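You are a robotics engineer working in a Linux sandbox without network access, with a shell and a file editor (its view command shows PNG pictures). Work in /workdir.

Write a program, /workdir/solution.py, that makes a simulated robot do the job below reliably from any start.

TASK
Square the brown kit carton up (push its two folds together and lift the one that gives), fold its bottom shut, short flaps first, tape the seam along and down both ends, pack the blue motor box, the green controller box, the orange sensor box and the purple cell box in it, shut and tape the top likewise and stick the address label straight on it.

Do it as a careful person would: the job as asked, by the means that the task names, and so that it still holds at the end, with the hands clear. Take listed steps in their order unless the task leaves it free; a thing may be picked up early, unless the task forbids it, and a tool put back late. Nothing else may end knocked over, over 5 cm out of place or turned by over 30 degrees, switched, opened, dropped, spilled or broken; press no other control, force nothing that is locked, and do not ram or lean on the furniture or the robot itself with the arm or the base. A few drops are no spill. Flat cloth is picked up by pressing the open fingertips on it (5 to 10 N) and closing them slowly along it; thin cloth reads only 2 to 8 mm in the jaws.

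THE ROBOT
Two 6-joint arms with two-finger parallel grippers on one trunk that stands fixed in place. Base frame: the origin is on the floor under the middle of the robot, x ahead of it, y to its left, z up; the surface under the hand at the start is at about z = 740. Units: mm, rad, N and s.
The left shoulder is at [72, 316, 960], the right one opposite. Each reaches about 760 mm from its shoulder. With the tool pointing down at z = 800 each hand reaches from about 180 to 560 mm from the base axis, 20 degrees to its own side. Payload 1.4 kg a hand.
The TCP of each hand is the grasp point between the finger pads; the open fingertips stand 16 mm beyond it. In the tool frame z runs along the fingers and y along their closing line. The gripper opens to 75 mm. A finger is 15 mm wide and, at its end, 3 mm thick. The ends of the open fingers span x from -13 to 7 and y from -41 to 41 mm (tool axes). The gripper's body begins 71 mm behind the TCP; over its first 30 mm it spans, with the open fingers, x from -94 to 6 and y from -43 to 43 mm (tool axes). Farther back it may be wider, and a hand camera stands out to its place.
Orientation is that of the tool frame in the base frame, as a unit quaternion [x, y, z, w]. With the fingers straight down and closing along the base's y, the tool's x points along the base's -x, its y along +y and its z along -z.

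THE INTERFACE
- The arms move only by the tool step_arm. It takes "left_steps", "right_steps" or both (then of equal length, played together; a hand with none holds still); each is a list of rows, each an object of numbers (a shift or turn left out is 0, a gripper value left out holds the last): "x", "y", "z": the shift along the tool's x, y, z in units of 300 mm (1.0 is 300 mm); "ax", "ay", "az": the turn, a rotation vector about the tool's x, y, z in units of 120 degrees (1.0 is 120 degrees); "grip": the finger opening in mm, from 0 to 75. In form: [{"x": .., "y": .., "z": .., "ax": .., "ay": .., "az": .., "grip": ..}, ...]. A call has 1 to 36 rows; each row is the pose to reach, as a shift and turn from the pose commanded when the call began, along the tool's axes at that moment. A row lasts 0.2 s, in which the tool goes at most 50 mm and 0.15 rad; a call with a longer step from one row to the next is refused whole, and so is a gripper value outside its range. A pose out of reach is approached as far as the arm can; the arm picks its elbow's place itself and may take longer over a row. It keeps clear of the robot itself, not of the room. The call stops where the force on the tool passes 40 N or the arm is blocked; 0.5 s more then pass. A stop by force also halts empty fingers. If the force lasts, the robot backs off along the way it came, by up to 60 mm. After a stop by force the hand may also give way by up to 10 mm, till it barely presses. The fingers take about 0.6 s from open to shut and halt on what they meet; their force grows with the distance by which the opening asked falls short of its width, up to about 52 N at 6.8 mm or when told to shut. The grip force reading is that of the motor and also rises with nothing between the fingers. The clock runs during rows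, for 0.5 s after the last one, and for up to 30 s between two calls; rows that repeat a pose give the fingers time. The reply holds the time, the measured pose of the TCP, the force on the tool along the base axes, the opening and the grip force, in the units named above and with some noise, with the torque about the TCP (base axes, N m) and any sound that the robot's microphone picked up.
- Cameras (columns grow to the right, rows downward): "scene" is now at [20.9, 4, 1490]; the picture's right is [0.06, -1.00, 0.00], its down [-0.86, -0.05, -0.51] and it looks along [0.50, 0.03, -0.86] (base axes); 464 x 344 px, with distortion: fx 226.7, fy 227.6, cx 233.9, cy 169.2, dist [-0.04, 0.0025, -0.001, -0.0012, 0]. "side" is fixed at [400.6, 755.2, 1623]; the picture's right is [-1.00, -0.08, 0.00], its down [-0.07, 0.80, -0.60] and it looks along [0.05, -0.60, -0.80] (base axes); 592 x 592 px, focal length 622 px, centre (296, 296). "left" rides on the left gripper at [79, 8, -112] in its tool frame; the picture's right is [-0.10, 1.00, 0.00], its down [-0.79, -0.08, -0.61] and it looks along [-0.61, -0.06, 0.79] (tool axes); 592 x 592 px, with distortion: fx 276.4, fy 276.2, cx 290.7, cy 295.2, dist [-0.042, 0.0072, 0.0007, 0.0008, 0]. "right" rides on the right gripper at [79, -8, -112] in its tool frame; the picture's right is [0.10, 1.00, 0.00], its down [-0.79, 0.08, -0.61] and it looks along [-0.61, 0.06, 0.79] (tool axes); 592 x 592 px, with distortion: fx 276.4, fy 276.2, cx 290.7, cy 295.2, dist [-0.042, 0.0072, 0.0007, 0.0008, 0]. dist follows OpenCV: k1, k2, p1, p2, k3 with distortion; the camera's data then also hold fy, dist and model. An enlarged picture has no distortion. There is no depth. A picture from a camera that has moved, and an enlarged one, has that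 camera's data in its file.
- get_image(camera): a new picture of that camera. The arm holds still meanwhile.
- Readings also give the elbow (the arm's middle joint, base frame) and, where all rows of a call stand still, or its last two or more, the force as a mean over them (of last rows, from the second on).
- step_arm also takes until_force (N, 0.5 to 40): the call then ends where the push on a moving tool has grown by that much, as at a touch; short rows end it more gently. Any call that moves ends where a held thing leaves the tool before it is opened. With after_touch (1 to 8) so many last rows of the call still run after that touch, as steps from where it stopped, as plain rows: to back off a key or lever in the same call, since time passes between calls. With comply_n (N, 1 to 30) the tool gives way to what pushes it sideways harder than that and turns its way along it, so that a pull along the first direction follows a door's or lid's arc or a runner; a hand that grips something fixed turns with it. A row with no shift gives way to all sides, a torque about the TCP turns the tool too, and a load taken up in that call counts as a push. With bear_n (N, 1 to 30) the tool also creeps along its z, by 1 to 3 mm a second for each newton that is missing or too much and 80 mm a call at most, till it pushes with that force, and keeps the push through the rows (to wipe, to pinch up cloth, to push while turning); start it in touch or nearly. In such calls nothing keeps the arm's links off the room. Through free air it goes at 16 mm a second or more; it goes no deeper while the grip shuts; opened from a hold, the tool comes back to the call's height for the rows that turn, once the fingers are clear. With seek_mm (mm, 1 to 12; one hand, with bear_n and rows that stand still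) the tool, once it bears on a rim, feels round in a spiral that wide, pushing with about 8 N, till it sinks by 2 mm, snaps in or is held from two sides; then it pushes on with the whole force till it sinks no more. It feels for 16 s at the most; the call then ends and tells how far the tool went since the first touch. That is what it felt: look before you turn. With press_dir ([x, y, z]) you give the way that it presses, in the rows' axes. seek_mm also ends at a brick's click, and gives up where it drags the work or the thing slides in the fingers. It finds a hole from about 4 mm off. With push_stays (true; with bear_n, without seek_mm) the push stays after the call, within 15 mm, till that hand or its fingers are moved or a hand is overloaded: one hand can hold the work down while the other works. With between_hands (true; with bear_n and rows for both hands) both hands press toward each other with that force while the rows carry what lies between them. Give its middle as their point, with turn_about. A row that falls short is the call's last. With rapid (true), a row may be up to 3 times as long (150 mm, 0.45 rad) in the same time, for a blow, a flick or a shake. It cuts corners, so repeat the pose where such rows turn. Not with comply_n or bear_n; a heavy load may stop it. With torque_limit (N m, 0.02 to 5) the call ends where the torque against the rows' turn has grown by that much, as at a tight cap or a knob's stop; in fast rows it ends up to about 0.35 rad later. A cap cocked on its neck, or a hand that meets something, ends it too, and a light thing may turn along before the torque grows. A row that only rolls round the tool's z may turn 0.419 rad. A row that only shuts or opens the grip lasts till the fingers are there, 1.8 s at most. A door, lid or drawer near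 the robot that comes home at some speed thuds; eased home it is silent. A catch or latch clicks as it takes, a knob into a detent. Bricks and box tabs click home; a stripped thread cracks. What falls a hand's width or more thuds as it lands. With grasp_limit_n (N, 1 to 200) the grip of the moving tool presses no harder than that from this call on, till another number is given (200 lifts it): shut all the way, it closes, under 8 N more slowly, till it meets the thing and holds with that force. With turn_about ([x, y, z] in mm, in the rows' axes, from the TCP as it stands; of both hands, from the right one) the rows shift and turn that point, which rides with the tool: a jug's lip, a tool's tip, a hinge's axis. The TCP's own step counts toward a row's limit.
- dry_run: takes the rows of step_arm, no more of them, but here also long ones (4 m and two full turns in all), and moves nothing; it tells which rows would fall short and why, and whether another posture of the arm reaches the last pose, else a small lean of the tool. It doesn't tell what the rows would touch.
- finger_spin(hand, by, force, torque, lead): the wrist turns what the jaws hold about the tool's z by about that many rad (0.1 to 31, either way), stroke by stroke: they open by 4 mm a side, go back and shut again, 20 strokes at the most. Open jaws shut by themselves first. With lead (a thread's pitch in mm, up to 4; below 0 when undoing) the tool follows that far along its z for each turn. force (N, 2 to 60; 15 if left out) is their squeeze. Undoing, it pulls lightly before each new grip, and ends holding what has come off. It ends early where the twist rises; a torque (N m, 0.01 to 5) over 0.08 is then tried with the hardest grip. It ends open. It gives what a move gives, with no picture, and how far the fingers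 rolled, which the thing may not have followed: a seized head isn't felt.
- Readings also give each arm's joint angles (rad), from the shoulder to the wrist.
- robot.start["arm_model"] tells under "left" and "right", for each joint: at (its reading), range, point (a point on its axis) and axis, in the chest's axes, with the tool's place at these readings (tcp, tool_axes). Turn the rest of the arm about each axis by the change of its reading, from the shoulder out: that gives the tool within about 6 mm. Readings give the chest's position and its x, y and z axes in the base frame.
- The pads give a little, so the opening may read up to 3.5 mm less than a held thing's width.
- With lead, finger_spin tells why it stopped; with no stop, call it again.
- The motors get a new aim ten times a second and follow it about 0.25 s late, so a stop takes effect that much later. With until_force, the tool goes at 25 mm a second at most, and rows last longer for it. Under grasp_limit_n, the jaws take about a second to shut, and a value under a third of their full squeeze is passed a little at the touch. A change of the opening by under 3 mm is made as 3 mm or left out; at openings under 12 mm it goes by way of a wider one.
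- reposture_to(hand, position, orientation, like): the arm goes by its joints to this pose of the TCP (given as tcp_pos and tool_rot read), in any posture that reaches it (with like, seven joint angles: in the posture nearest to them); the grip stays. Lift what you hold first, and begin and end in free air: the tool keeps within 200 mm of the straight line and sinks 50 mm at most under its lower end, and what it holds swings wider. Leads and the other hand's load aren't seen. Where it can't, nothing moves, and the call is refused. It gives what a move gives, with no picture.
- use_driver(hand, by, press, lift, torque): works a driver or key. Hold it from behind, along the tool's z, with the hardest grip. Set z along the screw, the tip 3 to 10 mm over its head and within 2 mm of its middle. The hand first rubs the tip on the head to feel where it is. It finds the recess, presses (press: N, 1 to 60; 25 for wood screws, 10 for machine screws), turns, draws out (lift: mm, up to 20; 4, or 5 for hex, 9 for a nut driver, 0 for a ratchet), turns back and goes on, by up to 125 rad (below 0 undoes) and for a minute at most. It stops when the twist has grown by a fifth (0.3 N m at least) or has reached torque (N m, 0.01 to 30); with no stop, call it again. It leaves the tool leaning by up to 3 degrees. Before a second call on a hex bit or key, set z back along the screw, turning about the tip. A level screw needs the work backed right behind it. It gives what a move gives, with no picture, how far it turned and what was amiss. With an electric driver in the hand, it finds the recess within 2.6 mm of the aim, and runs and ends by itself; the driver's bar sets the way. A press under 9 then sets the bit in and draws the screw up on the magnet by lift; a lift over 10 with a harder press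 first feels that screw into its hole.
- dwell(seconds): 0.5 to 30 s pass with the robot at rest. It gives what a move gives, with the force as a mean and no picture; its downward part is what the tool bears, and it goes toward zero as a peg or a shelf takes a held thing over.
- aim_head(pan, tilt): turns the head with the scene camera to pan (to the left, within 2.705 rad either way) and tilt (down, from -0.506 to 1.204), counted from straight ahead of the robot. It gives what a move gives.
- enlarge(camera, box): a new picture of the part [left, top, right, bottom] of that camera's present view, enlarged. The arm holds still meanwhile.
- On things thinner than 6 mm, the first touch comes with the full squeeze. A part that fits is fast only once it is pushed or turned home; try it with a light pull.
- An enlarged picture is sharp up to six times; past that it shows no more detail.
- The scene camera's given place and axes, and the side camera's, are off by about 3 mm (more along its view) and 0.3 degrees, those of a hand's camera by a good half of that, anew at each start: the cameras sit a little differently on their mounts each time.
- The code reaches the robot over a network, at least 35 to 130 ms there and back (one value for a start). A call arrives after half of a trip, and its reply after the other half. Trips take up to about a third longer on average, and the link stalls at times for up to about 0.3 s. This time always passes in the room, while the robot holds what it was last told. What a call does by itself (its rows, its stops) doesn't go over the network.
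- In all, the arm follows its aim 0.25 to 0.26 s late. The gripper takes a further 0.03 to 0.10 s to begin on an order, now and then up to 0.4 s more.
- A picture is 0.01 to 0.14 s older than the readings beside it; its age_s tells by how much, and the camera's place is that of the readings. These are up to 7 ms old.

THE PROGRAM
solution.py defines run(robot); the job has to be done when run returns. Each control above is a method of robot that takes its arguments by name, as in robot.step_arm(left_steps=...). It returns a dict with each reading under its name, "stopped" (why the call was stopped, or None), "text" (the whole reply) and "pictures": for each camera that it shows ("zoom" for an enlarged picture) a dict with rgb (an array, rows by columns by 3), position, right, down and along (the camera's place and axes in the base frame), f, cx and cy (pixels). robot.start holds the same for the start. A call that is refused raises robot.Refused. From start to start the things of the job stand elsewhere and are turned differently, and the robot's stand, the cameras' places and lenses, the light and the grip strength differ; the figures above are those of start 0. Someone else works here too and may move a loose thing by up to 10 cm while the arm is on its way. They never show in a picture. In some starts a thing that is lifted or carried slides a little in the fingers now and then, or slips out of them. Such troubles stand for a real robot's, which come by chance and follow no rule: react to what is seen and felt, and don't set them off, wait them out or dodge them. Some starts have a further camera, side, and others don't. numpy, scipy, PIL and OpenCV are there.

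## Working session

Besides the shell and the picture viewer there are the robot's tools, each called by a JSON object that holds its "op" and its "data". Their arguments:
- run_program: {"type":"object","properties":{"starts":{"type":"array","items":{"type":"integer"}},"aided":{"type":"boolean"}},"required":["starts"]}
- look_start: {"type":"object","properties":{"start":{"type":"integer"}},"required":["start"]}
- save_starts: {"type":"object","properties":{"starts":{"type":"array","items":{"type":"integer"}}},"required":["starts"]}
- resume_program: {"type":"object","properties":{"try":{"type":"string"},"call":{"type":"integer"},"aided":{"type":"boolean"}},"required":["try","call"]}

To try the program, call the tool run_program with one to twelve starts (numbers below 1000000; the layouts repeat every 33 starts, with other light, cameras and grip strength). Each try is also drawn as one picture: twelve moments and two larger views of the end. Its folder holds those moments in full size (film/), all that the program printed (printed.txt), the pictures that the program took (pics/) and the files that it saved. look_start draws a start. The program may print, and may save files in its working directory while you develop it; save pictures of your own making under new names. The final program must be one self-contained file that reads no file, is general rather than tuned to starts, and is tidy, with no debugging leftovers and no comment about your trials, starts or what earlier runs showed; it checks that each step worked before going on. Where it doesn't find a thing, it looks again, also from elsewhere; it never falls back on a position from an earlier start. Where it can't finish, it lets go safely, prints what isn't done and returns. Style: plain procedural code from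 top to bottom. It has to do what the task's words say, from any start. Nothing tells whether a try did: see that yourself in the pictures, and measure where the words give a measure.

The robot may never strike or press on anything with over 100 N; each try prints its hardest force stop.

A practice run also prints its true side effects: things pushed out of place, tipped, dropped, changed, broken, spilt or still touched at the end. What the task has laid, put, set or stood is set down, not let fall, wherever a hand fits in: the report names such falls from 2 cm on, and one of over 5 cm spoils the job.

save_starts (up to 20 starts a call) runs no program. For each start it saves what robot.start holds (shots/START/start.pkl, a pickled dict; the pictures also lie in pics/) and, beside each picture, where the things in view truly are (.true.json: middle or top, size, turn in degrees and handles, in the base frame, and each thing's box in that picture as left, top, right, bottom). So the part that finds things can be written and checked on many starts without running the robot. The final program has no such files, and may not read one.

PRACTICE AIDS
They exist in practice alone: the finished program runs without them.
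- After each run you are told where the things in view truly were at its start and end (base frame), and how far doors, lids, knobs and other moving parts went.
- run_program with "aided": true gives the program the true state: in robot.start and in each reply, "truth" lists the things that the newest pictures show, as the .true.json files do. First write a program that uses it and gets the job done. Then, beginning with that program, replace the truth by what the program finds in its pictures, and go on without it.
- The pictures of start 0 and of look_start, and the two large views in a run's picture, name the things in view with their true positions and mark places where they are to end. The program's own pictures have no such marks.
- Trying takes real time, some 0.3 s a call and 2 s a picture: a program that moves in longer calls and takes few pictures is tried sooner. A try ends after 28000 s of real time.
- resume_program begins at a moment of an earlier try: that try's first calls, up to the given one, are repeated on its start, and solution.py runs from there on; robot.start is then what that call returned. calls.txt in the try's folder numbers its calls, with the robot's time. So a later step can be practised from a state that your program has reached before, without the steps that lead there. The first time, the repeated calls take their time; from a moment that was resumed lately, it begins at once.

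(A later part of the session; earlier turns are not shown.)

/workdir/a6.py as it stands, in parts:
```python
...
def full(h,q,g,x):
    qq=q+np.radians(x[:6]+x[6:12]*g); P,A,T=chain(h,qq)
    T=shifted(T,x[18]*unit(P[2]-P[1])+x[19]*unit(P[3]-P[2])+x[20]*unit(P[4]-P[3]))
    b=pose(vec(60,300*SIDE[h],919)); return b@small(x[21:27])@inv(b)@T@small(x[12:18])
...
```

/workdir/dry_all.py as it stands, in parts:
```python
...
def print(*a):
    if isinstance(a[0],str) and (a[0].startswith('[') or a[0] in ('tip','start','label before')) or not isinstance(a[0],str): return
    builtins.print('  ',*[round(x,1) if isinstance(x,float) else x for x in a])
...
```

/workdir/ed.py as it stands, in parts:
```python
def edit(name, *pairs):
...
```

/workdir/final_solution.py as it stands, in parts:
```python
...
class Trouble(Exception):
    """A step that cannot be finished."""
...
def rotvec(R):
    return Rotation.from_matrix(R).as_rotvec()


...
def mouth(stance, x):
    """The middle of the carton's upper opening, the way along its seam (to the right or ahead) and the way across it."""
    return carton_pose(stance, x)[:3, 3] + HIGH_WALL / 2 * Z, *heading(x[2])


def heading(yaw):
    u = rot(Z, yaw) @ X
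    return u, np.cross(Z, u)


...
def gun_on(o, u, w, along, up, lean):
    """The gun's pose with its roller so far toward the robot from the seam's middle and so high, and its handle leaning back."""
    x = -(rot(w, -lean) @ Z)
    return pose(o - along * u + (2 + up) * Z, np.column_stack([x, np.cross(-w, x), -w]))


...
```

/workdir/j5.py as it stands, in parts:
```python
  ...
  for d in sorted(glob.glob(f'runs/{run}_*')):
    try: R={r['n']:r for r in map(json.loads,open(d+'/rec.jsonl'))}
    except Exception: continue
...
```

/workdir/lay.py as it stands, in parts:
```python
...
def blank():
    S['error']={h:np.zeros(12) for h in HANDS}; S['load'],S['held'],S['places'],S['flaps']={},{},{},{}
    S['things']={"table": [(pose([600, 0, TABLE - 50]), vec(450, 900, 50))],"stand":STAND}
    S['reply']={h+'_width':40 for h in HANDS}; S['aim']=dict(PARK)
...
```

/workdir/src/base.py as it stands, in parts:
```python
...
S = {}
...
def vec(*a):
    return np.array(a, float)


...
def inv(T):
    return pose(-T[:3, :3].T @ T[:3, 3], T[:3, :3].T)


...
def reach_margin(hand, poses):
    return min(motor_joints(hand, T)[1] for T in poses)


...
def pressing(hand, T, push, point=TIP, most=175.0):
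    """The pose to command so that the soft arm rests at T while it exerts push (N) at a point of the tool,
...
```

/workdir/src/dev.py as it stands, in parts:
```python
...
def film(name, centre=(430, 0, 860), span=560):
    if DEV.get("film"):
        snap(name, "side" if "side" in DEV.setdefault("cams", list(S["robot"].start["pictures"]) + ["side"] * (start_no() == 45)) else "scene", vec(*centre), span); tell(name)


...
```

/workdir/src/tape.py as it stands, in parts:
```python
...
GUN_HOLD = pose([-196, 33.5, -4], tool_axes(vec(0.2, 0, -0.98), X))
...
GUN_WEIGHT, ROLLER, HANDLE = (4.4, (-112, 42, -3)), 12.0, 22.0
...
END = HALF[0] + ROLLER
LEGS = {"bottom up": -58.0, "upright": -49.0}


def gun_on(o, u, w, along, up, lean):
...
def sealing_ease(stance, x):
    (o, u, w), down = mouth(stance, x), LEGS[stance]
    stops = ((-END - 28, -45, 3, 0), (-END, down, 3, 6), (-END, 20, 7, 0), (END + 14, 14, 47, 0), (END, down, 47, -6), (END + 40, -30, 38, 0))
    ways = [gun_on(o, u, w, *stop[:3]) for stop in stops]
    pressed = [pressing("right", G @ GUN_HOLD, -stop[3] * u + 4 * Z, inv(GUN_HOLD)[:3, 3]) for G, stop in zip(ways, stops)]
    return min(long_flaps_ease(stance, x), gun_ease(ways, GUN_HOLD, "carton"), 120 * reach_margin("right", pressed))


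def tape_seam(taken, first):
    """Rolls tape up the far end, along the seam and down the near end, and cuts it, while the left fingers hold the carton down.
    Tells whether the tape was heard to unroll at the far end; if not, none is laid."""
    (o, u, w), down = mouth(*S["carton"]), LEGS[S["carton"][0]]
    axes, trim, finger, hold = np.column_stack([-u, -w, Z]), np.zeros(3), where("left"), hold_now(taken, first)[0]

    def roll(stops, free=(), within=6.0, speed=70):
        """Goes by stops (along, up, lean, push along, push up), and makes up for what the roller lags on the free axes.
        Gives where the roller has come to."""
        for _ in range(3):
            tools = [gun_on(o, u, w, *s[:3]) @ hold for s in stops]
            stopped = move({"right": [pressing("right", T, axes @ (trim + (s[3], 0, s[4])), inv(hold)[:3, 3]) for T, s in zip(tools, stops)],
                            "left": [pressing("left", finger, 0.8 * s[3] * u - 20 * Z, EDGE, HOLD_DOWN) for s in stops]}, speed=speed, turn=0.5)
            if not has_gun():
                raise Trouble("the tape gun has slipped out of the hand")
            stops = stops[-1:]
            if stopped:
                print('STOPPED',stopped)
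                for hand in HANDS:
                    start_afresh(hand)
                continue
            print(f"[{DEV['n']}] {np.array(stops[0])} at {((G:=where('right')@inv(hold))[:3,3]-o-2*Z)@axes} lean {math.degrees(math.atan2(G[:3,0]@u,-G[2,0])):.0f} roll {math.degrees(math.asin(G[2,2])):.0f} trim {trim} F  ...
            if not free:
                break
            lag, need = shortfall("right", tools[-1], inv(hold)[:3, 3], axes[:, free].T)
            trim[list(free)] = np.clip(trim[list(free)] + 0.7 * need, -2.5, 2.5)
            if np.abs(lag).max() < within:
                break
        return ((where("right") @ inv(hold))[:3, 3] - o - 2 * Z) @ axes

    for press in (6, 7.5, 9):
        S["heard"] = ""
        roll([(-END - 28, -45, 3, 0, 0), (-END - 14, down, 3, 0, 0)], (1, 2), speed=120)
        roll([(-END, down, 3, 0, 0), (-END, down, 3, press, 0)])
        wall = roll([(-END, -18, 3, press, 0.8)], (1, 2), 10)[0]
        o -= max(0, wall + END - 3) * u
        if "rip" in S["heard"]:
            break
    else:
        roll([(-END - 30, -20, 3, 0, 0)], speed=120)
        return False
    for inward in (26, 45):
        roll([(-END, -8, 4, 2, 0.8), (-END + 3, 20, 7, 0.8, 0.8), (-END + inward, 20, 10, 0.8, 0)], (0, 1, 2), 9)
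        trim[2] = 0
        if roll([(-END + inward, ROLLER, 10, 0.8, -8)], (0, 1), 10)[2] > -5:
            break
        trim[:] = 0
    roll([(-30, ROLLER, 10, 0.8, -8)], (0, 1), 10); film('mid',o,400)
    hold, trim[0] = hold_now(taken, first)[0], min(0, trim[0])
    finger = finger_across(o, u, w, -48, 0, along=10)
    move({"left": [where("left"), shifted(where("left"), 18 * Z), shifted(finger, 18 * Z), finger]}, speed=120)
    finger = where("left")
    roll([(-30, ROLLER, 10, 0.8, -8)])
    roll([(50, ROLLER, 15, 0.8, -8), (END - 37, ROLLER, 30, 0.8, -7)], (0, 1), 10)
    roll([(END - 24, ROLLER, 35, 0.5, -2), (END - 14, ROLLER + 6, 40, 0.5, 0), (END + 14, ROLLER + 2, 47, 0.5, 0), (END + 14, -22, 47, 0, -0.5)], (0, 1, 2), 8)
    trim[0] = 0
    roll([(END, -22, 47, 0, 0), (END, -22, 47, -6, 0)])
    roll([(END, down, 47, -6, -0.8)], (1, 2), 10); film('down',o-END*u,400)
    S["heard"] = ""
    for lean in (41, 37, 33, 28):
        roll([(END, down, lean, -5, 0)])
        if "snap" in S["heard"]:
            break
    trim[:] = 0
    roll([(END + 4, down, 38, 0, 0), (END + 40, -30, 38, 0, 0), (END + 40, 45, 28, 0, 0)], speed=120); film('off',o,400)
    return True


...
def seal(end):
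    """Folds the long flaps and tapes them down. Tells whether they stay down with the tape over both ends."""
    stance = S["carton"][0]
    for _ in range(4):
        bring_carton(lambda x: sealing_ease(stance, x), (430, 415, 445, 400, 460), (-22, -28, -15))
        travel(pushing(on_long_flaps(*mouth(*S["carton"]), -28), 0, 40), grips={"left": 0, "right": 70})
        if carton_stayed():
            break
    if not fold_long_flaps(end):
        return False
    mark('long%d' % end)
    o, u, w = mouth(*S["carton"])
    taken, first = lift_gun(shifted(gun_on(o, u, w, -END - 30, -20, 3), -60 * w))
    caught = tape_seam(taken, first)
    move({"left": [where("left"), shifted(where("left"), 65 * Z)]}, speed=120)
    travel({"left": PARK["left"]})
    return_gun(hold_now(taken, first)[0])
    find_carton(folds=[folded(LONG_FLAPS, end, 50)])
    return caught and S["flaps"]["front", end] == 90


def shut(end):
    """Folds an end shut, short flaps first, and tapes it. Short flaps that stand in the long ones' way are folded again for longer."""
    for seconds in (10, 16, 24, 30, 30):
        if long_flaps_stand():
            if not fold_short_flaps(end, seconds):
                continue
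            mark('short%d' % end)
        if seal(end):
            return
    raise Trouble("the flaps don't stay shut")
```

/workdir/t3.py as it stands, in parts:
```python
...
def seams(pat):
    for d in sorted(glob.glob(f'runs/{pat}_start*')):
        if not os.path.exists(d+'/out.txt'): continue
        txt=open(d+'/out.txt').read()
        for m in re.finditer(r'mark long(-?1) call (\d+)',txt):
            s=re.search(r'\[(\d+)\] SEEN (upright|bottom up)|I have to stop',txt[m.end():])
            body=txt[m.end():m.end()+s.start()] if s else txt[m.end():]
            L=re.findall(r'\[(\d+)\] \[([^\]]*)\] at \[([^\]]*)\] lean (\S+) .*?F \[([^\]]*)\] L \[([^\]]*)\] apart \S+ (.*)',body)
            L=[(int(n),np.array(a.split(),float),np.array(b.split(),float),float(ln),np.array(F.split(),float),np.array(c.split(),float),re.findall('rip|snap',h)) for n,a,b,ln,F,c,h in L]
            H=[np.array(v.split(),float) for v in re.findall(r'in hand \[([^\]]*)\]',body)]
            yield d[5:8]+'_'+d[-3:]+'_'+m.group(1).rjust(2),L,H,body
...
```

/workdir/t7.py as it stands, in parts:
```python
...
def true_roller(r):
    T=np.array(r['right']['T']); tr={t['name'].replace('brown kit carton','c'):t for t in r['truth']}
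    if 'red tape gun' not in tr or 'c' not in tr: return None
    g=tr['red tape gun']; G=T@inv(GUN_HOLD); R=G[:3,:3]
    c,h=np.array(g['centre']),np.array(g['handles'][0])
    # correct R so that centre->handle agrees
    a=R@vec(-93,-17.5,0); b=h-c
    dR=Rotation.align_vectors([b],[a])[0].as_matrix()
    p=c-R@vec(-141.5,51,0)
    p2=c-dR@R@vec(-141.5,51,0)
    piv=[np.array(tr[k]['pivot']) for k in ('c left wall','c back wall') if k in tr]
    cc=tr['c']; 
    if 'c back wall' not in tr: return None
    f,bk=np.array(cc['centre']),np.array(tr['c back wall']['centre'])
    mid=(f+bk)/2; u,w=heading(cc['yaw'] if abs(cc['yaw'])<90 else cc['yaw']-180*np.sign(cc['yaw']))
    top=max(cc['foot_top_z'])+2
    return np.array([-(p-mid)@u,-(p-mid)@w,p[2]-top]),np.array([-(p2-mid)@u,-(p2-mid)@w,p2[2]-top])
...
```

```bash
cd /workdir && cat > t9.py <<'E'
from t7 import *
res=[]
def truec(r):
    tr={t['name'].replace('brown kit carton','c'):t for t in r['truth']}
    if 'c back wall' not in tr or 'c' not in tr: return None
    f,bk=np.array(tr['c']['centre']),np.array(tr['c back wall']['centre']); y=tr['c']['yaw']
    return (f+bk)/2,(y if abs(y)<90 else y-180*np.sign(y))
for pat in sys.argv[1:]:
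  for d in sorted(glob.glob(f'runs/{pat}_start*')):
    if not os.path.exists(d+'/rec.jsonl'): continue
    txt=open(d+'/out.txt').read(); rows={r['n']:r for r in map(json.loads,open(d+'/rec.jsonl'))}
    for m in re.finditer(r'mark long(-?1) call (\d+)',txt):
        s=list(re.finditer(r'\[(\d+)\] SEEN (?:upright|bottom up) \[([^\]]*)\]',txt[:m.start()]))[-1]
        x=np.array(s.group(2).split(),float); u,w=heading(x[2])
        f=re.search(r'\[(\d+)\] \[-139.5[^\]]*\] at \[([^\]]*)\]',txt[m.end():])
        if not f: continue
        def off(n):
            c=truec(rows[n]) if rows[n].get('truth') else None
            if c is None: return np.full(3,np.nan)
            dd=c[0]-vec(x[0],x[1],c[0][2]); return np.array([-dd@u,-dd@w,c[1]-x[2]])
        a,b=off(int(s.group(1))),off(int(f.group(1)))
        t=true_roller(rows[int(f.group(1))]); bel=np.array(f.group(2).split(),float)
        if t is None: continue
        t=(t[0]+t[1])/2
        # true roller in believed frame
        g=t[:2]+b[:2]+np.array([0,-t[0]*math.radians(b[2])*-1])-bel[:2]
        res.append([int(m.group(1)),*a,*b,*g])
        if pat=='099': print(d[5:],m.group(1),'seen err',a.round(1),'before tape',b.round(1),'gun err',g.round(1),'rel',(t[:2]-bel[:2]).round(1))
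res=np.array(res); res=res[np.abs(res[:,1:]).max(1)<15]
for e in (-1,1): print(e,len(res[res[:,0]==e]),np.nanmean(res[res[:,0]==e],0).round(1),np.nanstd(res[res[:,0]==e],0).round(1))
E
python3 t9.py 099 091 093 094
```

```text
Traceback (most recent call last):
  File "/workdir/t9.py", line 21, in <module>
    a,b=off(int(s.group(1))),off(int(f.group(1)))
        ~~~^^^^^^^^^^^^^^^^^
  File "/workdir/t9.py", line 18, in off
    c=truec(rows[n]) if rows[n].get('truth') else None
                        ~~~~^^^
KeyError: 141
```

```bash
cd /workdir && sed -i 's/        def off(n):/        def off(n):\n            n=max(k for k in rows if k<=n)/' t9.py && python3 t9.py 099 091 093 094
```

```text
099_start297 -1 seen err [nan nan nan] before tape [4.3 2.7 0.6] gun err [ 2.5 -3.1] rel [-1.8 -4.3]
099_start297 1 seen err [nan nan nan] before tape [ 2.5 -2.4 -0.9] gun err [ 3.2 -2. ] rel [ 0.8 -1.7]
099_start299 -1 seen err [nan nan nan] before tape [-1.4  2.   0.1] gun err [-2.2  2.1] rel [-0.8  0.3]
099_start301 -1 seen err [nan nan nan] before tape [4.6 1.9 0.6] gun err [4.1 1.1] rel [-0.5  0.6]
099_start301 1 seen err [nan nan nan] before tape [ 2.2 -0.9  0.2] gun err [3. 1.] rel [0.8 2.3]
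099_start303 -1 seen err [nan nan nan] before tape [ 4.8 -2.3  0.1] gun err [6.1 2.3] rel [1.3 4.8]
099_start303 1 seen err [nan nan nan] before tape [ 4.5 -1.9  0.4] gun err [ 5.1 -0.1] rel [0.6 2.7]
099_start306 -1 seen err [nan nan nan] before tape [7.6 7.4 0.4] gun err [7.4 9.2] rel [-0.2  2.8]
099_start307 -1 seen err [nan nan nan] before tape [ 1.6 -2.1  0.7] gun err [1.1 3.4] rel [-0.5  7.2]
099_start307 1 seen err [nan nan nan] before tape [-0.1 -4.2 -0.3] gun err [0.3 2.1] rel [0.4 5.5]
099_start308 -1 seen err [nan nan nan] before tape [ 3.   3.1 -0.3] gun err [ 1.9 -2.1] rel [-1.  -5.9]
099_start308 1 seen err [nan nan nan] before tape [ 0.9 -3.2 -0.4] gun err [ 2.1 -1.9] rel [1.2 0.3]
099_start320 -1 seen err [nan nan nan] before tape [5.  4.  0.8] gun err [4.3 6.5] rel [-0.7  4.4]
099_start320 1 seen err [nan nan nan] before tape [4.2 3.4 0.8] gun err [3.5 6.6] rel [-0.7  5.2]
099_start321 -1 seen err [nan nan nan] before tape [-0.6  5.6  0.6] gun err [0.  6.8] rel [0.6 2.7]
099_start321 1 seen err [nan nan nan] before tape [-0.   2.6 -0.4] gun err [-0.7  8.5] rel [-0.7  4.9]
099_start324 -1 seen err [nan nan nan] before tape [7.4 6.7 0.6] gun err [6.7 1.1] rel [-0.7 -4.2]
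099_start324 1 seen err [nan nan nan] before tape [ 4.3 -0.4 -0.1] gun err [4.  1.1] rel [-0.3  1.3]
099_start326 -1 seen err [nan nan nan] before tape [6.4 4.4 0.9] gun err [3.7 2.5] rel [-2.7  0.4]
099_start326 1 seen err [nan nan nan] before tape [5.2 0.9 0.7] gun err [3.7 1.9] rel [-1.5  2.8]
-1 0 [nan nan nan nan nan nan nan nan nan] [nan nan nan nan nan nan nan nan nan]
1 0 [nan nan nan nan nan nan nan nan nan] [nan nan nan nan nan nan nan nan nan]/workdir/t9.py:31: RuntimeWarning: Mean of empty slice
  for e in (-1,1): print(e,len(res[res[:,0]==e]),np.nanmean(res[res[:,0]==e],0).round(1),np.nanstd(res[res[:,0]==e],0).round(1))
numpy/lib/_nanfunctions_impl.py:2015: RuntimeWarning: Degrees of freedom <= 0 for slice.
  var = nanvar(a, axis=axis, dtype=dtype, out=out, ddof=ddof,
```

```bash
cd /workdir && cat lib.py | head -40; cat dry_all.py | head -70; sed -n 205,330p src/base.py
```

```text
import glob,pickle,os,sys,json
from PIL import Image
for p in open('/workdir/src/ORDER').read().split(): exec(compile(open('/workdir/src/'+p).read(),p,'exec'))
np.set_printoptions(precision=1, suppress=True, linewidth=170)
def grid(ims,cols,size,out='/workdir/v/a.png'):
    ims=[cv2.resize(np.ascontiguousarray(i),(size,int(size*i.shape[0]/i.shape[1])),interpolation=cv2.INTER_AREA) for i in ims]
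    h=max(i.shape[0] for i in ims); W=np.zeros((h*((len(ims)+cols-1)//cols),size*cols,3),np.uint8)
    for k,i in enumerate(ims): W[h*(k//cols):h*(k//cols)+i.shape[0],size*(k%cols):size*(k%cols+1)]=i
    Image.fromarray(W).save(out)
def tr(start,name):
    for t in start['truth']:
        if t['name'].replace('brown kit ','')==name: return t
DEV={}
for _n in ('note','report','report_thing','show','snap','tell','film','mark','tipsnap','trace'): globals()[_n]=lambda *a,**k: None
def force(hand): return np.array(S["reply"][hand + "_wrist_force"], float)
"""dry_all.py k...: the whole job after the survey on an ideal robot."""
exec(open("/workdir/lib.py").read()); exec(open("/workdir/lay.py").read().replace("from lib import *",""))
import time, traceback, builtins
class R:
    class Refused(Exception): pass
    def __init__(s): s.T={h:chain(h,motor_joints(h,PARK[h])[0])[2] for h in HANDS}; s.w={h:75. for h in s.T}; s.t=0; s.start=s.reply()
    def reply(s):
        r={'t':s.t,'stopped':None,'text':'heard: rip snap','pictures':{}}
        for h,T in s.T.items(): r.update({h+'_tcp_pos':T[:3,3].tolist(),h+'_tool_rot':Rotation.from_matrix(T[:3,:3]).as_quat().tolist(),h+'_wrist_force':[0,0,0],h+'_torque':[0,0,0],h+'_width':s.w[h],h+'_finger_force':0})
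        return r
    def held(s,h):
        p=s.T[h][:3,3]; P=S['places']
        for n,(half,*_) in BOXES.items():
            if n in S['things'] and np.linalg.norm(P[n][:3,3]-p)<55: return 2*half[1]-1
        return 22 if p[2]<800 else 3
    def step_arm(s,**k):
        DEV['n']+=1
        for h in s.T:
            rows=k.get(h+'_steps')
            if not rows: continue
            P=[s.T[h]@pose(np.array([r['x'],r['y'],r['z']])*300,spin(np.array([r['ax'],r['ay'],r['az']])*math.radians(120))) for r in rows]
            gaps=[gap(a,b) for a,b in zip([s.T[h]]+P,P)]; f=3 if k.get('rapid') else 1
            if not(max(d for d,a in gaps)<=50*f and max(a for d,a in gaps)<=0.15*f): raise s.Refused(str(('too long',h,max(d for d,a in gaps),max(a for d,a in gaps))))
            s.T[h]=P[-1]; s.w[h]=rows[-1].get('grip',s.w[h]); nr=len(rows)
            if s.w[h]==0 and 'grasp_limit_n' in k: s.w[h]=s.held(h)
        s.t+=0.2*nr+0.5
        return s.reply()
    def __getattr__(s,name): return lambda **k: s.reply()
_where=where
def where(h):
    return S['ideal'].get(h,_where(h)) if 'ideal' in S else _where(h)
_pressing,_move=pressing,move
PR={}
def pressing(h,T,push,point=TIP,most=175.0):
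    A=_pressing(h,T,push,point,most); PR[A.tobytes()]=T; return A
def move(paths,**k):
    out=_move(paths,**k)
    for h in paths: S['ideal'][h]=PR.get(S['aim'][h].tobytes(),S['aim'][h]) if not isinstance(paths[h],np.ndarray) and False else PR.get(np.asarray(paths[h]).reshape(-1,4,4)[-1].tobytes(),S['aim'][h])
    return out
settle=lambda *a,**k: None; picture=lambda *a,**k: {'hidden':0}
find_carton=lambda *a,**k: travel(PARK)
carton_stayed=lambda *a:True; look_closely=lambda *a:0; core_in_hand=lambda h:None; find=lambda n,a:it_is(n,S['places'][n])
see_label=lambda *a:None; label_seen=lambda T:(T,1); truth=lambda *a:{}
def trace(): builtins.print('   ',[(f.name,f.lineno) for f in traceback.extract_tb(sys.exc_info()[2])][1:])
def print(*a):
    if isinstance(a[0],str) and (a[0].startswith('[') or a[0] in ('tip','start','label before')) or not isinstance(a[0],str): return
    builtins.print('  ',*[round(x,1) if isinstance(x,float) else x for x in a])
def work():
    for k,(_,step) in enumerate(STEPS):
        try: step()
        except Exception as e:
            builtins.print('   STOP',k,repr(e)); trace(); return
    builtins.print('   done')
for k in map(int,sys.argv[1:]):
    t=time.time(); S.clear(); DEV['n']=0; blank(); r=R(); begin(r); keep={n:S[n] for n in ('reply','aim')}; T=layout(k); S.update(keep); S['ideal']={}
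    carton_is("lying", [*table_numbers(T @ pose([SHORT / 2, 0, 0])), 2]); builtins.print('== layout',k)
    STEPS=(('gun',lambda:bring_gun(gun_rest)),)+STEPS[1:]
    work(); builtins.print('   sim %.0f s, calls %d, real %.0f'%(r.t,DEV['n'],time.time()-t),flush=True)
# ---------------------------------------------------------------- moving

def begin(robot):
    S["robot"] = robot
    S["reply"] = robot.start
    S["error"] = {h: np.zeros(12) for h in HANDS}
    S["load"], S["held"], S["taken at"], S["places"], S["flaps"] = {}, {}, {}, {}, {}
    S["heard"], S["stopped"] = "", set()
    S["things"] = {"table": [(pose([600, 0, TABLE - 50]), vec(450, 900, 50))], "stand": STAND}
    S["sent"] = {h: read_pose(h) for h in HANDS}
    S["aim"] = {h: where(h) for h in HANDS}


def read_pose(hand):
    r = S["reply"]
    return pose(r[hand + "_tcp_pos"], Rotation.from_quat(r[hand + "_tool_rot"]).as_matrix())


def under_load(hand, q):
    """Motor angles q with the give of the links under what the hand is pressing on."""
    return q - FLEX * STIFF * (joints_for(hand, S["sent"][hand])[0] - q)


def where(hand):
    return true_pose(hand, under_load(hand, joints_for(hand, read_pose(hand))[0]))


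def width(hand):
    return S["reply"][hand + "_width"]


def call(name, **args):
    r = getattr(S["robot"], name)(**args)
    if "left_tcp_pos" in r:
        S["reply"] = r
    S["heard"] += "".join(line for line in r["text"].split("\n") if line.startswith("heard"))
    return r


def row_for(start, T, grip):
    D = inv(start) @ T
    row = dict(zip(("x", "y", "z"), map(float, D[:3, 3] / 300)))
    row.update(zip(("ax", "ay", "az"), map(float, rotvec(D[:3, :3]) / math.radians(120))))
    if grip is not None:
        row["grip"] = float(grip)
    return row


def move(paths, speed=200.0, turn=0.68, grips=None, hold=0, **options):
    """Takes the hands through their lists of poses together; tells why it stopped early, or None."""
    paths = {h: ([p] if isinstance(p, np.ndarray) and p.ndim == 2 else list(p)) for h, p in paths.items()}
    grips = grips or {}
    for h in grips:
        paths.setdefault(h, [S["aim"][h]])
    last = {h: S["aim"][h] for h in paths}
    aims = []
    for k in range(max(len(p) for p in paths.values())):
        goal = {h: p[min(k, len(p) - 1)] for h, p in paths.items()}
        gaps = [gap(last[h], goal[h]) for h in paths]
        n = max(1, math.ceil(max(max(d / speed, a / turn) for d, a in gaps) / 0.2 - 1e-6))
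        aims += [{h: blend(last[h], goal[h], (i + 1) / n) for h in paths} for i in range(n)]
        last = goal
    aims += [last] * hold
    rapid = speed > 225 or turn > 0.7
    if rapid:
        options["rapid"] = True
    rows, row_aims, last = [], [], S["sent"]
    for aim in aims:
        row = {h: command_for(h, T) for h, T in aim.items()}
        n = 1 + int(max(max(d / 48, a / 0.145) for d, a in (gap(last[h], row[h]) for h in row)) / (3 if rapid else 1))
        rows += [{h: blend(last[h], row[h], (i + 1) / n) for h in row} for i in range(n)]
        row_aims += [aim] * n
        last = row
    first = 0
    while first < len(rows):
        end = first + 1
        while end < min(len(rows), first + 36) and all(gap(S["sent"][h], T)[1] < 2.0 for h, T in rows[end].items()):
            end += 1
        steps = {h + "_steps": [row_for(S["sent"][h], row[h], grips.get(h)) for row in rows[first:end]] for h in paths}
        reply = call("step_arm", **steps, **options)
        if reply["stopped"] or "as far as the arm can" in reply["text"]:
            S["stopped"] = set(HANDS)
            for h in paths:
                S["sent"][h] = read_pose(h)
                S["aim"][h] = where(h)
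            return reply["stopped"] or "out of reach"
        S["sent"].update(rows[end - 1])
        S["aim"].update(row_aims[end - 1])
        first = end
    return None


def start_afresh(hand):
    """After a stop the commanded pose is known only roughly; an absolute move on the spot makes it known again."""
    r, T = S["reply"], read_pose(hand)
    try:
        call("reposture_to", hand=hand, position=r[hand + "_tcp_pos"], orientation=r[hand + "_tool_rot"], like=r[hand + "_joint angles"])
    except S["robot"].Refused:
        return
    S["sent"][hand] = T
    S["aim"][hand] = where(hand)
    S["stopped"].discard(hand)


def settle(goals, within=1.5, tries=2):
    """Makes up for the joints' friction till the fingertips are at their goals."""
    for _ in range(tries):
        off = {h: at(T, TIP) - at(where(h), TIP) for h, T in goals.items()}
        paths = {h: shifted(S["aim"][h], d * min(1.0, 8 / np.linalg.norm(d))) for h, d in off.items() if np.linalg.norm(d) > within}
        if not paths:
            return
        move(paths)
```

```bash
cd /workdir && cat > u1.py <<'E'
from lib import *
exec(open("/workdir/lay.py").read().replace("from lib import *",""))
blank()
for stance in LEGS:
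  down=LEGS[stance]
  for xx,yaw in ((430,-22),(415,-22),(445,-22),(400,-22),(430,-28),(430,-15)):
    o,u,w=mouth(stance,[xx,0,yaw,90]); s=''
    for lean in (47,50,52,55):
        stops=((END+14,14,lean,0),(END,down,lean,-6),(END-22,12,lean,0),(END+14,-16,lean,0))
        m=[120*reach_margin('right',[pressing("right", gun_on(o,u,w,*st[:3]) @ GUN_HOLD, -st[3] * u + (-7 if st[1]==12 else 4) * Z, inv(GUN_HOLD)[:3, 3]), gun_on(o,u,w,*st[:3]) @ GUN_HOLD]) for st in stops]
        s+=f' {lean}:{np.array(m).round()}'
    print(stance,xx,yaw,s)
E
python3 u1.py; grep -n "def reach_margin" -A22 src/*.py; grep -n "def motor_joints" -A22 src/base.py
```

```text
bottom up 430 -22  47:[93. 66. 84. 82.] 50:[90. 65. 81. 80.] 52:[89. 64. 79. 78.] 55:[86. 63. 76. 76.]
bottom up 415 -22  47:[93. 66. 83. 81.] 50:[90. 65. 80. 80.] 52:[89. 64. 78. 78.] 55:[87. 63. 76. 77.]
bottom up 445 -22  47:[93. 67. 85. 82.] 50:[91. 66. 82. 80.] 52:[89. 65. 79. 78.] 55:[86. 63. 76. 76.]
bottom up 400 -22  47:[93. 66. 82. 82.] 50:[91. 65. 80. 80.] 52:[89. 64. 78. 79.] 55:[87. 63. 76. 78.]
bottom up 430 -28  47:[108.  82.  97.  97.] 50:[106.  82.  95.  96.] 52:[105.  81.  93.  95.] 55:[103.  81.  91.  94.]
bottom up 430 -15  47:[78. 50. 72. 66.] 50:[74. 48. 68. 63.] 52:[72. 46. 65. 61.] 55:[69. 44. 60. 58.]
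upright 430 -22  47:[67. 52. 58. 60.] 50:[66. 47. 57. 59.] 52:[65. 43. 56. 59.] 55:[65. 36. 54. 55.]
upright 415 -22  47:[67. 51. 57. 60.] 50:[66. 49. 56. 59.] 52:[66. 45. 55. 59.] 55:[65. 38. 54. 56.]
upright 445 -22  47:[68. 52. 60. 60.] 50:[66. 46. 58. 60.] 52:[66. 41. 57. 59.] 55:[65. 34. 55. 53.]
upright 400 -22  47:[67. 51. 57. 60.] 50:[67. 51. 56. 60.] 52:[66. 47. 55. 60.] 55:[66. 41. 54. 58.]
upright 430 -28  47:[84. 63. 73. 77.] 50:[84. 58. 72. 72.] 52:[84. 54. 72. 68.] 55:[79. 48. 72. 63.]
upright 430 -15  47:[50. 33. 44. 41.] 50:[48. 32. 41. 40.] 52:[46. 32. 39. 39.] 55:[44. 23. 36. 37.]
src/base.py:168:def reach_margin(hand, poses):
src/base.py-169-    return min(motor_joints(hand, T)[1] for T in poses)
src/base.py-170-
src/base.py-171-
src/base.py-172-def tip_pose(point, R, tip=TIP):
src/base.py-173-    return pose(np.asarray(point, float) - R @ tip, R)
src/base.py-174-
src/base.py-175-
src/base.py-176-def give(hand, q, push, point):
src/base.py-177-    """How far each joint has to be wound up for the tool to exert push (N) at one of its points."""
src/base.py-178-    points, axes, T = chain(hand, q)
src/base.py-179-    return (axes * np.cross(at(T, point) - points, np.asarray(push, float))).sum(1) / 1000 * (1 / STIFF + FLEX)
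src/base.py-180-
src/base.py-181-
src/base.py-182-def pressing(hand, T, push, point=TIP, most=175.0):
src/base.py-183-    """The pose to command so that the soft arm rests at T while it exerts push (N) at a point of the tool,
src/base.py-184-    or as much of it as the arm allows without taking itself for blocked."""
src/base.py-185-    q = motor_joints(hand, T)[0]
src/base.py-186-    wound = give(hand, q, push, point)
src/base.py-187-    aim = true_pose(hand, q + wound)
src/base.py-188-    far = np.linalg.norm(aim[:3, 3] - T[:3, 3]) + 1e-6
src/base.py-189-    share = min(most / far, WIND_UP / max(WIND_UP, far - WIND_UP_PER_N * np.linalg.norm(push)))
src/base.py-190-    return aim if share >= 1 else true_pose(hand, q + wound * share)
158:def motor_joints(hand, T):
159-    """Motor angles that put the tool truly at T, and their least distance from a limit."""
160-    error = S["error"][hand]
161-    base = pose([60, 300 * SIDE[hand], 920])
162-    q, margin = joints_for(hand, base @ inv(nudge(error[6:12])) @ inv(base) @ T)
163-    q = q - np.radians(error[:6]) - FLEX * weight_torque(hand, q)
164-    straight = 1 - math.cos(max(0.0, q[2] - FORE_BEND) / 2)
165-    return q, min(margin, (q - LOW).min(), (HIGH - q).min(), straight * 3.4)
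166-
167-
168-def reach_margin(hand, poses):
169-    return min(motor_joints(hand, T)[1] for T in poses)
170-
171-
172-def tip_pose(point, R, tip=TIP):
173-    return pose(np.asarray(point, float) - R @ tip, R)
174-
175-
176-def give(hand, q, push, point):
177-    """How far each joint has to be wound up for the tool to exert push (N) at one of its points."""
178-    points, axes, T = chain(hand, q)
179-    return (axes * np.cross(at(T, point) - points, np.asarray(push, float))).sum(1) / 1000 * (1 / STIFF + FLEX)
180-
```

```bash
cd /workdir && grep -n "WIND_UP" src/*.py | head -3; grep -n "^29[0-9]\|^\[29[0-9]\|^30[01]" runs/105_start326/calls.txt | cut -c1-200; python3 - <<'E'
from lib import *
rows={r['n']:r for r in map(json.loads,open('runs/105_start326/rec.jsonl'))}
for n in list(range(280,285))+list(range(290,302))+[308,309]:
    if n in rows:
        r=rows[n]; a,T=np.array(r['right']['aim']),np.array(r['right']['T'])
        print(n,r['t'],r['stop'] and r['stop'][:30],(a-T)[:3,3],np.degrees(rotvec(a[:3,:3]@T[:3,:3].T)),r['right']['F'],r['left']['F'])
E
grep -h -B1 -A1 "STOPPED" runs/099_start*/out.txt runs/094_start*/out.txt | cut -c1-130 | head -60
```

```text
src/base.py:96:WIND_UP, WIND_UP_PER_N = 34.0, 5.0
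src/base.py:189:    share = min(most / far, WIND_UP / max(WIND_UP, far - WIND_UP_PER_N * np.linalg.norm(push)))
290:290 416.0 s step_arm
291:291 417.8 s step_arm
292:292 419.9 s step_arm
293:293 420.7 s reposture_to
294:294 421.5 s reposture_to
295:295 424.6 s step_arm
296:296 425.3 s reposture_to
297:297 426.1 s reposture_to
298:298 429.4 s step_arm
299:299 430.1 s reposture_to
300:300 430.9 s reposture_to
301:301 434.1 s step_arm
280 400.7 None [-12.3 -10.  -59.5] [-8.9  7.3  0.2] [1.0, 0.4, 2.8] [-4.0, 1.5, 22.1]
281 401.5 None [ -9.1 -10.6 -58.7] [-9.   7.5  0.3] [0.3, -1.2, -0.2] [-3.6, 1.2, 21.5]
282 402.2 None [ -9.9 -10.3 -59.1] [-9.2  7.1  0.1] [-0.3, 1.4, 0.4] [-3.1, 0.2, 20.4]
283 403.8 None [-0.6 -0.8 -1.3] [-0.4  0.3 -0.2] [-1.6, -2.4, -7.0] [-1.6, 0.7, 20.0]
284 406.4 None [ 1.3 -0.6 -6.5] [-0.6 -0.2 -0.2] [2.0, 0.6, -3.0] [-3.1, 1.6, 21.6]
290 416.0 None [ -9.1  -8.1 -55.2] [-7.3  8.4 -0.5] [-2.0, -0.4, 0.9] [-2.1, 0.4, 20.0]
291 417.8 None [-12.1 -10.  -58.6] [-8.4  7.6  0.1] [0.9, 0.7, 1.7] [-3.3, -0.1, 20.3]
292 419.9 stopped in row 5 (right hand): [0. 0. 0.] [0. 0. 0.] [-1.1, -0.4, -0.8] [0.2, 0.3, 0.6]
295 424.6 stopped in row 10 (right hand) [0. 0. 0.] [0. 0. 0.] [-0.7, 1.1, -1.0] [-0.5, -1.0, 0.8]
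298 429.4 stopped in row 10 (right hand) [0. 0. 0.] [0. 0. 0.] [-1.6, 0.9, -0.7] [0.4, 0.3, -0.1]
301 434.1 None [ 1.7 -1.8 -3.9] [-0.5 -0.1 -0.2] [0.7, -0.1, -2.3] [-0.2, -0.2, 17.9]
308 445.4 None [-12.9  -8.7 -57.8] [-8.3  7.7  0.5] [0.9, 3.6, 3.6] [-0.4, -0.1, 17.7]
309 447.0 None [-0.1 -1.8 -0.1] [-0.3  0.3  0. ] [0.0, -0.6, -6.7] [-0.6, -1.0, 18.8]
[173] [-99.5  20.   10.    0.8   0. ] at [-95.9  -1.1  21.1] lean 9 roll -0 trim [-0.5 -0.1  0. ] F [-1.3 -0.8 -3.5] L [24.7 17.6 
STOPPED stopped in row 6 (left hand): the arm was blocked (hand on something outside); the commanded pose is now the measured one
[177] [-99.5  12.   10.    0.8  -8. ] at [-88.    3.8  10.6] lean 8 roll 0 trim [-0.7 -0.1  0. ] F [-0.4 -0.5  4.6] L [32.8 18.9  
--
[406] [-99.5  20.   10.    0.8   0. ] at [-95.7  -0.3  18.5] lean 9 roll -0 trim [-0.6  0.1  0.2] F [ 1.7  1.5 -4.9] L [28.1 17.5 
STOPPED stopped in row 6 (left hand): the arm was blocked (hand on something outside); the commanded pose is now the measured one
[410] [-99.5  12.   10.    0.8  -8. ] at [-95.3   0.7  14.7] lean 9 roll -0 trim [-0.7  0.4  0. ] F [0.5 0.  3.8] L [34.2 19.1  4.
--
[184] [-139.5  -58.     3.     0.     0. ] at [-144.4    1.2  -58.3] lean 3 roll -0 trim [0. 0. 0.] F [-6.6 -3.1 -2.3] L [40.7 20.
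STOPPED stopped in row 7 (left hand): the arm was blocked (hand on something outside); the commanded pose is now the measured one
[188] [-125.5  -58.     3.     6.     0. ] at [-106.2    7.5  -71.2] lean -2 roll 2 trim [ 0.  -0.2 -0.1] F [-0.2  2.3 -5.5] L [21
[189] [-125.5  -18.     3.     6.     0.8] at [-106.     4.9  -25.8] lean -1 roll 1 trim [ 0.  -0.2 -0.1] F [-4.1  0.5 -6.4] L [21
STOPPED stopped in row 5 (left hand): the arm was blocked (hand on something outside); the commanded pose is now the measured one
[193] [-139.5  -58.     3.     0.     0. ] at [-144.9   -2.3  -57.4] lean 4 roll -0 trim [ 0.  -0.4  0.5] F [-5.  -3.3 -3.2] L [36
--
[195] [-125.5  -18.     3.     7.     0.8] at [-96.    1.  -23.4] lean -2 roll 1 trim [0.  0.  0.6] F [-4.3 -0.2 -5.5] L [20.5 13.
STOPPED stopped in row 5 (left hand): the arm was blocked (hand on something outside); the commanded pose is now the measured one
[199] [-139.5  -58.     3.     0.     0. ] at [-147.5   -1.6  -54.3] lean 4 roll -1 trim [0.  0.4 1.2] F [-0.4 -0.3 -4.8] L [35.7 
--
[201] [-125.5  -18.     3.     8.     0.8] at [-86.6   3.2 -22.6] lean -4 roll 1 trim [0.  0.3 0.9] F [-9.7 -2.5 -4. ] L [19.  11.
STOPPED stopped in row 5 (left hand): the arm was blocked (hand on something outside); the commanded pose is now the measured one
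[205] [-155.5  -20.     3.     0.     0. ] at [-162.3   -3.4  -14.2] lean 5 roll -1 trim [0.  0.1 1.2] F [ 2.6  0.3 -6.3] L [28.2 
--
[372] [-125.5  -18.     3.     6.     0.8] at [-124.     0.7  -22.1] lean 3 roll 0 trim [ 0.   0.1 -0.1] F [-5.9  0.9 -7. ] L [30.
STOPPED stopped in row 10 (left hand): the arm was blocked (hand on something outside); the commanded pose is now the measured one
[376] [-99.5  20.   10.    0.8   0. ] at [-87.7   3.1  16. ] lean 8 roll 1 trim [0.  0.5 0.5] F [-1.9 -0.7 -3.8] L [41.2 19.1  4.4
```

```bash
cd /workdir && cat > /tmp/e1.py <<'E'
from ed import edit
edit('tape.py',
('LEGS = {"bottom up": -58.0, "upright": -49.0}\n','LEGS = {"bottom up": -58.0, "upright": -49.0}\nBLADE_CLEAR = 50.0\n'),
('''(END + 14, 14, 47, 0), (END, down, 47, -6), (END + 40, -30, 38, 0))''','''(END + 14, 14, BLADE_CLEAR, 0), (END, down, BLADE_CLEAR, -6),
             (END + 40, -30, 38, 0))'''),
('''    Tells whether the tape was heard to unroll at the far end; if not, none is laid."""''',
'''    Tells whether it was heard to unroll at the far end and not to break before the cut."""'''),
('''        Gives where the roller has come to."""
        for _ in range(3):
            tools = [gun_on(o, u, w, *s[:3]) @ hold for s in stops]''',
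'''        It aims a little to the left, as the loaded arm yields to the right. Gives where the roller has come to."""
        for _ in range(3):
            tools = [gun_on(o + np.interp(s[0], (-END, 0), (5, 1.5)) * w, u, w, *s[:3]) @ hold for s in stops]'''),
('wall = roll([(-END, -18, 3, press, 0.8)], (1, 2), 10)[0]','wall = roll([(-END, -13, 3, press, 0.8)], (1, 2), 10)[0]'),
('roll([(-END, -8, 4, 2, 0.8), (-END + 3','roll([(-END, -6, 4, 2, 0.8), (-END + 3'),
(('    roll([(50, ROLLER, 15, 0.8, -8), (END - 37','    for lean in (41, 37, 33, 28):\n'),
'''    roll([(50, ROLLER, 20, 0.8, -8), (END - 43, ROLLER, 45, 0.8, -7)], (0, 1), 10)
    on_top = roll([(END - 25, ROLLER, BLADE_CLEAR, 0.8, -7)])[2] > 0
    round_edge = [(END - 18, ROLLER, BLADE_CLEAR, 0.5, -2), (END - 10, ROLLER + 6, BLADE_CLEAR, 0.5, 0), (END + 14, ROLLER + 2, BLADE_CLEAR, 0.5, 0)]
    roll(round_edge * int(on_top) + [(END + 14, -19, BLADE_CLEAR, 0, -0.5)], (0, 1, 2), 6)
    trim[0] = 0
    roll([(END, -19, BLADE_CLEAR, 0, 0), (END, -19, BLADE_CLEAR, -6, 0)])
    roll([(END, down, BLADE_CLEAR, -6, -0.8)], (1, 2), 10); film('down',o-END*u,400)
    whole, S["heard"] = "snap" not in S["heard"], ""
'''),
('''speed=120); film('off',o,400)
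    return True''','''speed=120); film('off',o,400)
    return whole'''),
('''    caught = tape_seam(taken, first)''','''    whole = tape_seam(taken, first); print('WHOLE', whole)'''),
('''    return caught and S["flaps"]''','''    return whole and S["flaps"]'''),
('''Tells whether they stay down with the tape over both ends."""''','''Tells whether they stay down under one strip from end to end."""'''),
('''raise Trouble("the flaps don't stay shut")''','''raise Trouble("I can't get the flaps shut and taped")'''),
)
E
PYTHONPATH=. python3 /tmp/e1.py; cat ed.py; sed -n '/^def tape_seam/,/^def return_gun/p' src/tape.py; grep -n "33" src/label.py
```

```text
def edit(name, *pairs):
    p='/workdir/src/'+name; s=open(p).read()
    for a,b in pairs:
        if isinstance(a,tuple):
            i=s.index(a[0]); j=s.index(a[1],i) if a[1] else len(s); s=s[:i]+b+s[j:]
        else:
            assert s.count(a)==1,(name,a,s.count(a)); s=s.replace(a,b)
    open(p,'w').write(s)
def tape_seam(taken, first):
    """Rolls tape up the far end, along the seam and down the near end, and cuts it, while the left fingers hold the carton down.
    Tells whether it was heard to unroll at the far end and not to break before the cut."""
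    (o, u, w), down = mouth(*S["carton"]), LEGS[S["carton"][0]]
    axes, trim, finger, hold = np.column_stack([-u, -w, Z]), np.zeros(3), where("left"), hold_now(taken, first)[0]

    def roll(stops, free=(), within=6.0, speed=70):
        """Goes by stops (along, up, lean, push along, push up), and makes up for what the roller lags on the free axes.
        It aims a little to the left, as the loaded arm yields to the right. Gives where the roller has come to."""
        for _ in range(3):
            tools = [gun_on(o + np.interp(s[0], (-END, 0), (5, 1.5)) * w, u, w, *s[:3]) @ hold for s in stops]
            stopped = move({"right": [pressing("right", T, axes @ (trim + (s[3], 0, s[4])), inv(hold)[:3, 3]) for T, s in zip(tools, stops)],
                            "left": [pressing("left", finger, 0.8 * s[3] * u - 20 * Z, EDGE, HOLD_DOWN) for s in stops]}, speed=speed, turn=0.5)
            if not has_gun():
                raise Trouble("the tape gun has slipped out of the hand")
            stops = stops[-1:]
            if stopped:
                print('STOPPED',stopped)
                for hand in HANDS:
                    start_afresh(hand)
                continue
            print(f"[{DEV['n']}] {np.array(stops[0])} at {((G:=where('right')@inv(hold))[:3,3]-o-2*Z)@axes} lean {math.degrees(math.atan2(G[:3,0]@u,-G[2,0])):.0f} roll {math.degrees(math.asin(G[2,2])):.0f} trim {trim} F {force('right')@axes} L {(at(where('left'),EDGE)-o-2*Z)@axes} apart {between(*(arm_balls(h,where(h),width(h)) for h in HANDS)):.0f}",[l for l in S['reply']['text'].split('\n') if 'hear' in l])
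            if not free:
                break
            lag, need = shortfall("right", tools[-1], inv(hold)[:3, 3], axes[:, free].T)
            trim[list(free)] = np.clip(trim[list(free)] + 0.7 * need, -2.5, 2.5)
            if np.abs(lag).max() < within:
                break
        return ((where("right") @ inv(hold))[:3, 3] - o - 2 * Z) @ axes

    for press in (6, 7.5, 9):
        S["heard"] = ""
        roll([(-END - 28, -45, 3, 0, 0), (-END - 14, down, 3, 0, 0)], (1, 2), speed=120)
        roll([(-END, down, 3, 0, 0), (-END, down, 3, press, 0)])
        wall = roll([(-END, -13, 3, press, 0.8)], (1, 2), 10)[0]
        o -= max(0, wall + END - 3) * u
        if "rip" in S["heard"]:
            break
    else:
        roll([(-END - 30, -20, 3, 0, 0)], speed=120)
        return False
    for inward in (26, 45):
        roll([(-END, -6, 4, 2, 0.8), (-END + 3, 20, 7, 0.8, 0.8), (-END + inward, 20, 10, 0.8, 0)], (0, 1, 2), 9)
        trim[2] = 0
        if roll([(-END + inward, ROLLER, 10, 0.8, -8)], (0, 1), 10)[2] > -5:
            break
        trim[:] = 0
    roll([(-30, ROLLER, 10, 0.8, -8)], (0, 1), 10); film('mid',o,400)
    hold, trim[0] = hold_now(taken, first)[0], min(0, trim[0])
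    finger = finger_across(o, u, w, -48, 0, along=10)
    move({"left": [where("left"), shifted(where("left"), 18 * Z), shifted(finger, 18 * Z), finger]}, speed=120)
    finger = where("left")
    roll([(-30, ROLLER, 10, 0.8, -8)])
    roll([(50, ROLLER, 20, 0.8, -8), (END - 43, ROLLER, 45, 0.8, -7)], (0, 1), 10)
    on_top = roll([(END - 25, ROLLER, BLADE_CLEAR, 0.8, -7)])[2] > 0
    round_edge = [(END - 18, ROLLER, BLADE_CLEAR, 0.5, -2), (END - 10, ROLLER + 6, BLADE_CLEAR, 0.5, 0), (END + 14, ROLLER + 2, BLADE_CLEAR, 0.5, 0)]
    roll(round_edge * int(on_top) + [(END + 14, -19, BLADE_CLEAR, 0, -0.5)], (0, 1, 2), 6)
    trim[0] = 0
    roll([(END, -19, BLADE_CLEAR, 0, 0), (END, -19, BLADE_CLEAR, -6, 0)])
    roll([(END, down, BLADE_CLEAR, -6, -0.8)], (1, 2), 10); film('down',o-END*u,400)
    whole, S["heard"] = "snap" not in S["heard"], ""
    for lean in (41, 37, 33, 28):
        roll([(END, down, lean, -5, 0)])
        if "snap" in S["heard"]:
            break
    trim[:] = 0
    roll([(END + 4, down, 38, 0, 0), (END + 40, -30, 38, 0, 0), (END + 40, 45, 28, 0, 0)], speed=120); film('off',o,400)
    return whole


def return_gun(hold):
21:    return pose(o - 33 * w + CARD / 2 * Z, rot(Z, x[2]))
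101:    holds = [(slant, pitch) for pitch in (25, 33, 41, 49) for slant in (15, 30, 0)]
```

```bash
cd /workdir && sed -n 1,30p src/label.py; sed -n 85,150p src/label.py; cat src/main.py; cat exp/full.py; cat mk.py | head -40
```

```text
# ---------------------------------------------------------------- the label

PINCH, FREE = -42.0, 98.0


def label_hold(slant, pitch):
    """The tool's pose in the label's frame, with one finger over and one under its near end."""
    return tip_pose(vec(PINCH, -0.4 * slant, 0), rot(Y, pitch) @ rot(Z, slant) @ tool_axes(X, Y))


def pinch_ease(how):
    ways = [S["places"]["label"] @ pose(d) @ label_hold(*how) for d in ((0, 0, 0), (-30, 0, 0), (-40, 0, 90))]
    return min(ease_of({"right": ways}, 30, ["label"]), 12 + room("right", ways[:1], 30))


def label_place(x):
    """Where the label belongs: on the top's right half, along the seam."""
    o, _, w = mouth("upright", x)
    return pose(o - 33 * w + CARD / 2 * Z, rot(Z, x[2]))


def laying(x, slant, angle, up=0.0):
    """The tool's pose while the label slopes down at an angle from the fingers to the place of its far end."""
    return label_place(x) @ pose(rot(Y, angle) @ vec(-FREE, 0, 0) + (FREE, 0, up)) @ label_hold(slant, 30)


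def on_label(hand, x, along, up, push=0.0):
    """A hand's fingertips on the label's middle line; the right ones lie across it."""
    move({"right": laying(x, slant, 45, 8)}, speed=70)
    settle({"right": laying(x, slant, 45, 8)})
    lag = S["aim"]["right"][:3, 3] - laying(x, slant, 45, 8)[:3, 3]
    move({"right": [shifted(laying(x, slant, angle), lag) for angle in (43, 35, 25, 15, 8, 4)]}, speed=60); show('laid',['right'])
    travel({"left": on_label("left", x, 25, 50)}, grips={"left": 0})
    move({"left": [on_label("left", x, 25, 8), on_label("left", x, 25, 0, 6)]}, speed=70)
    move({}, grips={"right": 8})
    T, u = S["aim"]["right"], heading(x[2])[0]
    move({"right": [shifted(T, -32 * u), shifted(T, 40 * Z - 70 * u)]}, speed=50); film('laid',label_place(x)[:3,3],300)
    back_off(["left"])
    travel({"left": PARK["left"], "right": on_label("right", x, 52, 40)}, grips={"right": 40})
    move({"right": [on_label("right", x, along, *dab) for along in np.linspace(52, -52, 9) for dab in ((12, 0), (0, 0), (0, 8), (0, 8), (0, 0), (12, 0))]}, speed=120)
    back_off(["right"])


def stick_label():
    holds = [(slant, pitch) for pitch in (25, 33, 41, 49) for slant in (15, 30, 0)]
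    places = [(a, b, yaw) for yaw in (32, 42, 52, 62) for a in (420, 400, 440) for b in (20, -10, 50, -40, -70)]
    for attempt in range(5):
        if attempt:
            find("label", round_about(S["places"]["label"], 250))
        score, how = easiest(holds, pinch_ease, 6); print('pinch',how,score)
        if score < -30:
            raise Trouble("the label is out of reach")
        slide_till(lambda x: laying_ease(x, how[0]), places); mark('faced')
        if not take_label(how):
            continue
        lay_label(how[0])
        find_carton()
        P = label_place(S["carton"][1])
        seen, share = label_seen(P)
        if share > 0.5 and (gap(seen, P)[0] > 25 or gap(seen, P)[1] > 0.15):
            raise Trouble("the label doesn't lie straight on the top")
        if share > 0.5:
            return
    raise Trouble("I can't get the label onto the carton")


# ---------------------------------------------------------------- the job

def get_ready():
    survey(calibrate()); mark('surveyed')
    bring_gun(gun_rest)
    find_carton()


def put_gun_back():
    find("label", round_about(S["places"]["label"], 250))
    bring_gun(gun_home)


def let_go():
    """Sets down what a hand holds where it took it, and takes the hands out of the way."""
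    for hand in ("right", "left"):
        try:
            back_off([hand])
            if hand in S["held"]:
                T = S["taken at"][hand]
                travel({hand: shifted(T, 60 * Z)})
                move({hand: T}, speed=70)
                del S["held"][hand], S["load"][hand]
                move({}, grips={hand: 75})
                move({hand: shifted(T, 60 * Z)})
            travel({hand: PARK[hand]})
        except (Trouble, S["robot"].Refused) as trouble:
            print(f"The {hand} hand stays where it is: {trouble}.")


STEPS = (("find the things and make room", get_ready),
         ("square the carton up", square_up),
         ("stand it bottom up", lambda: tip_over("bottom up")),
         ("fold and tape its bottom", lambda: shut(BOTTOM)),
         ("stand it upright", lambda: tip_over("upright")),
         ("pack the four boxes", pack),
         ("fold and tape its top", lambda: shut(TOP)),
         ("put the tape gun back", put_gun_back),
         ("stick the label on", stick_label))


def run(robot):
    begin(robot)
    for k, (_, step) in enumerate(STEPS):
        try:
            step(); mark(f'step{k}')
        except Exception as trouble:
            print(f"I have to stop: {trouble}. Not done: {'; '.join(words for words, _ in STEPS[k:])}."); trace()
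            return let_go()
    print("The carton is packed, taped and labelled.")
def run(robot):
    begin(robot); DEV['film']=True
    work()
#!/usr/bin/env python3
"""mk.py exp.py [try mark]: builds solution.py from src parts + an experiment; with a mark, embeds the saved state as BLOB."""
import sys, glob, base64, zlib, pickle, os
parts = [p for p in open('/workdir/src/ORDER').read().split()]
txt = ''.join(open('/workdir/src/' + p).read() for p in parts)
txt += open('/workdir/src/dev.py').read() + '\n' + open('/workdir/exp/common.py').read()
blobs = {}
for run, name in zip(sys.argv[2::2], sys.argv[3::2]):
    d = glob.glob(f'/workdir/runs/{run}*')[0]
    raw = open(glob.glob(d + f'/**/mark_{name}.pkl', recursive=True)[0], 'rb').read()
    print('resume', os.path.basename(d), 'call', pickle.loads(raw)[0])
    blobs[int(d.split('start')[-1].split('_')[0])] = base64.b64encode(zlib.compress(raw))
txt += f'\nBLOB = {blobs!r}\n'
txt += '\n' + open(sys.argv[1]).read()
compile(txt, 'solution.py', 'exec')
open('/workdir/solution.py', 'w').write(txt)
```

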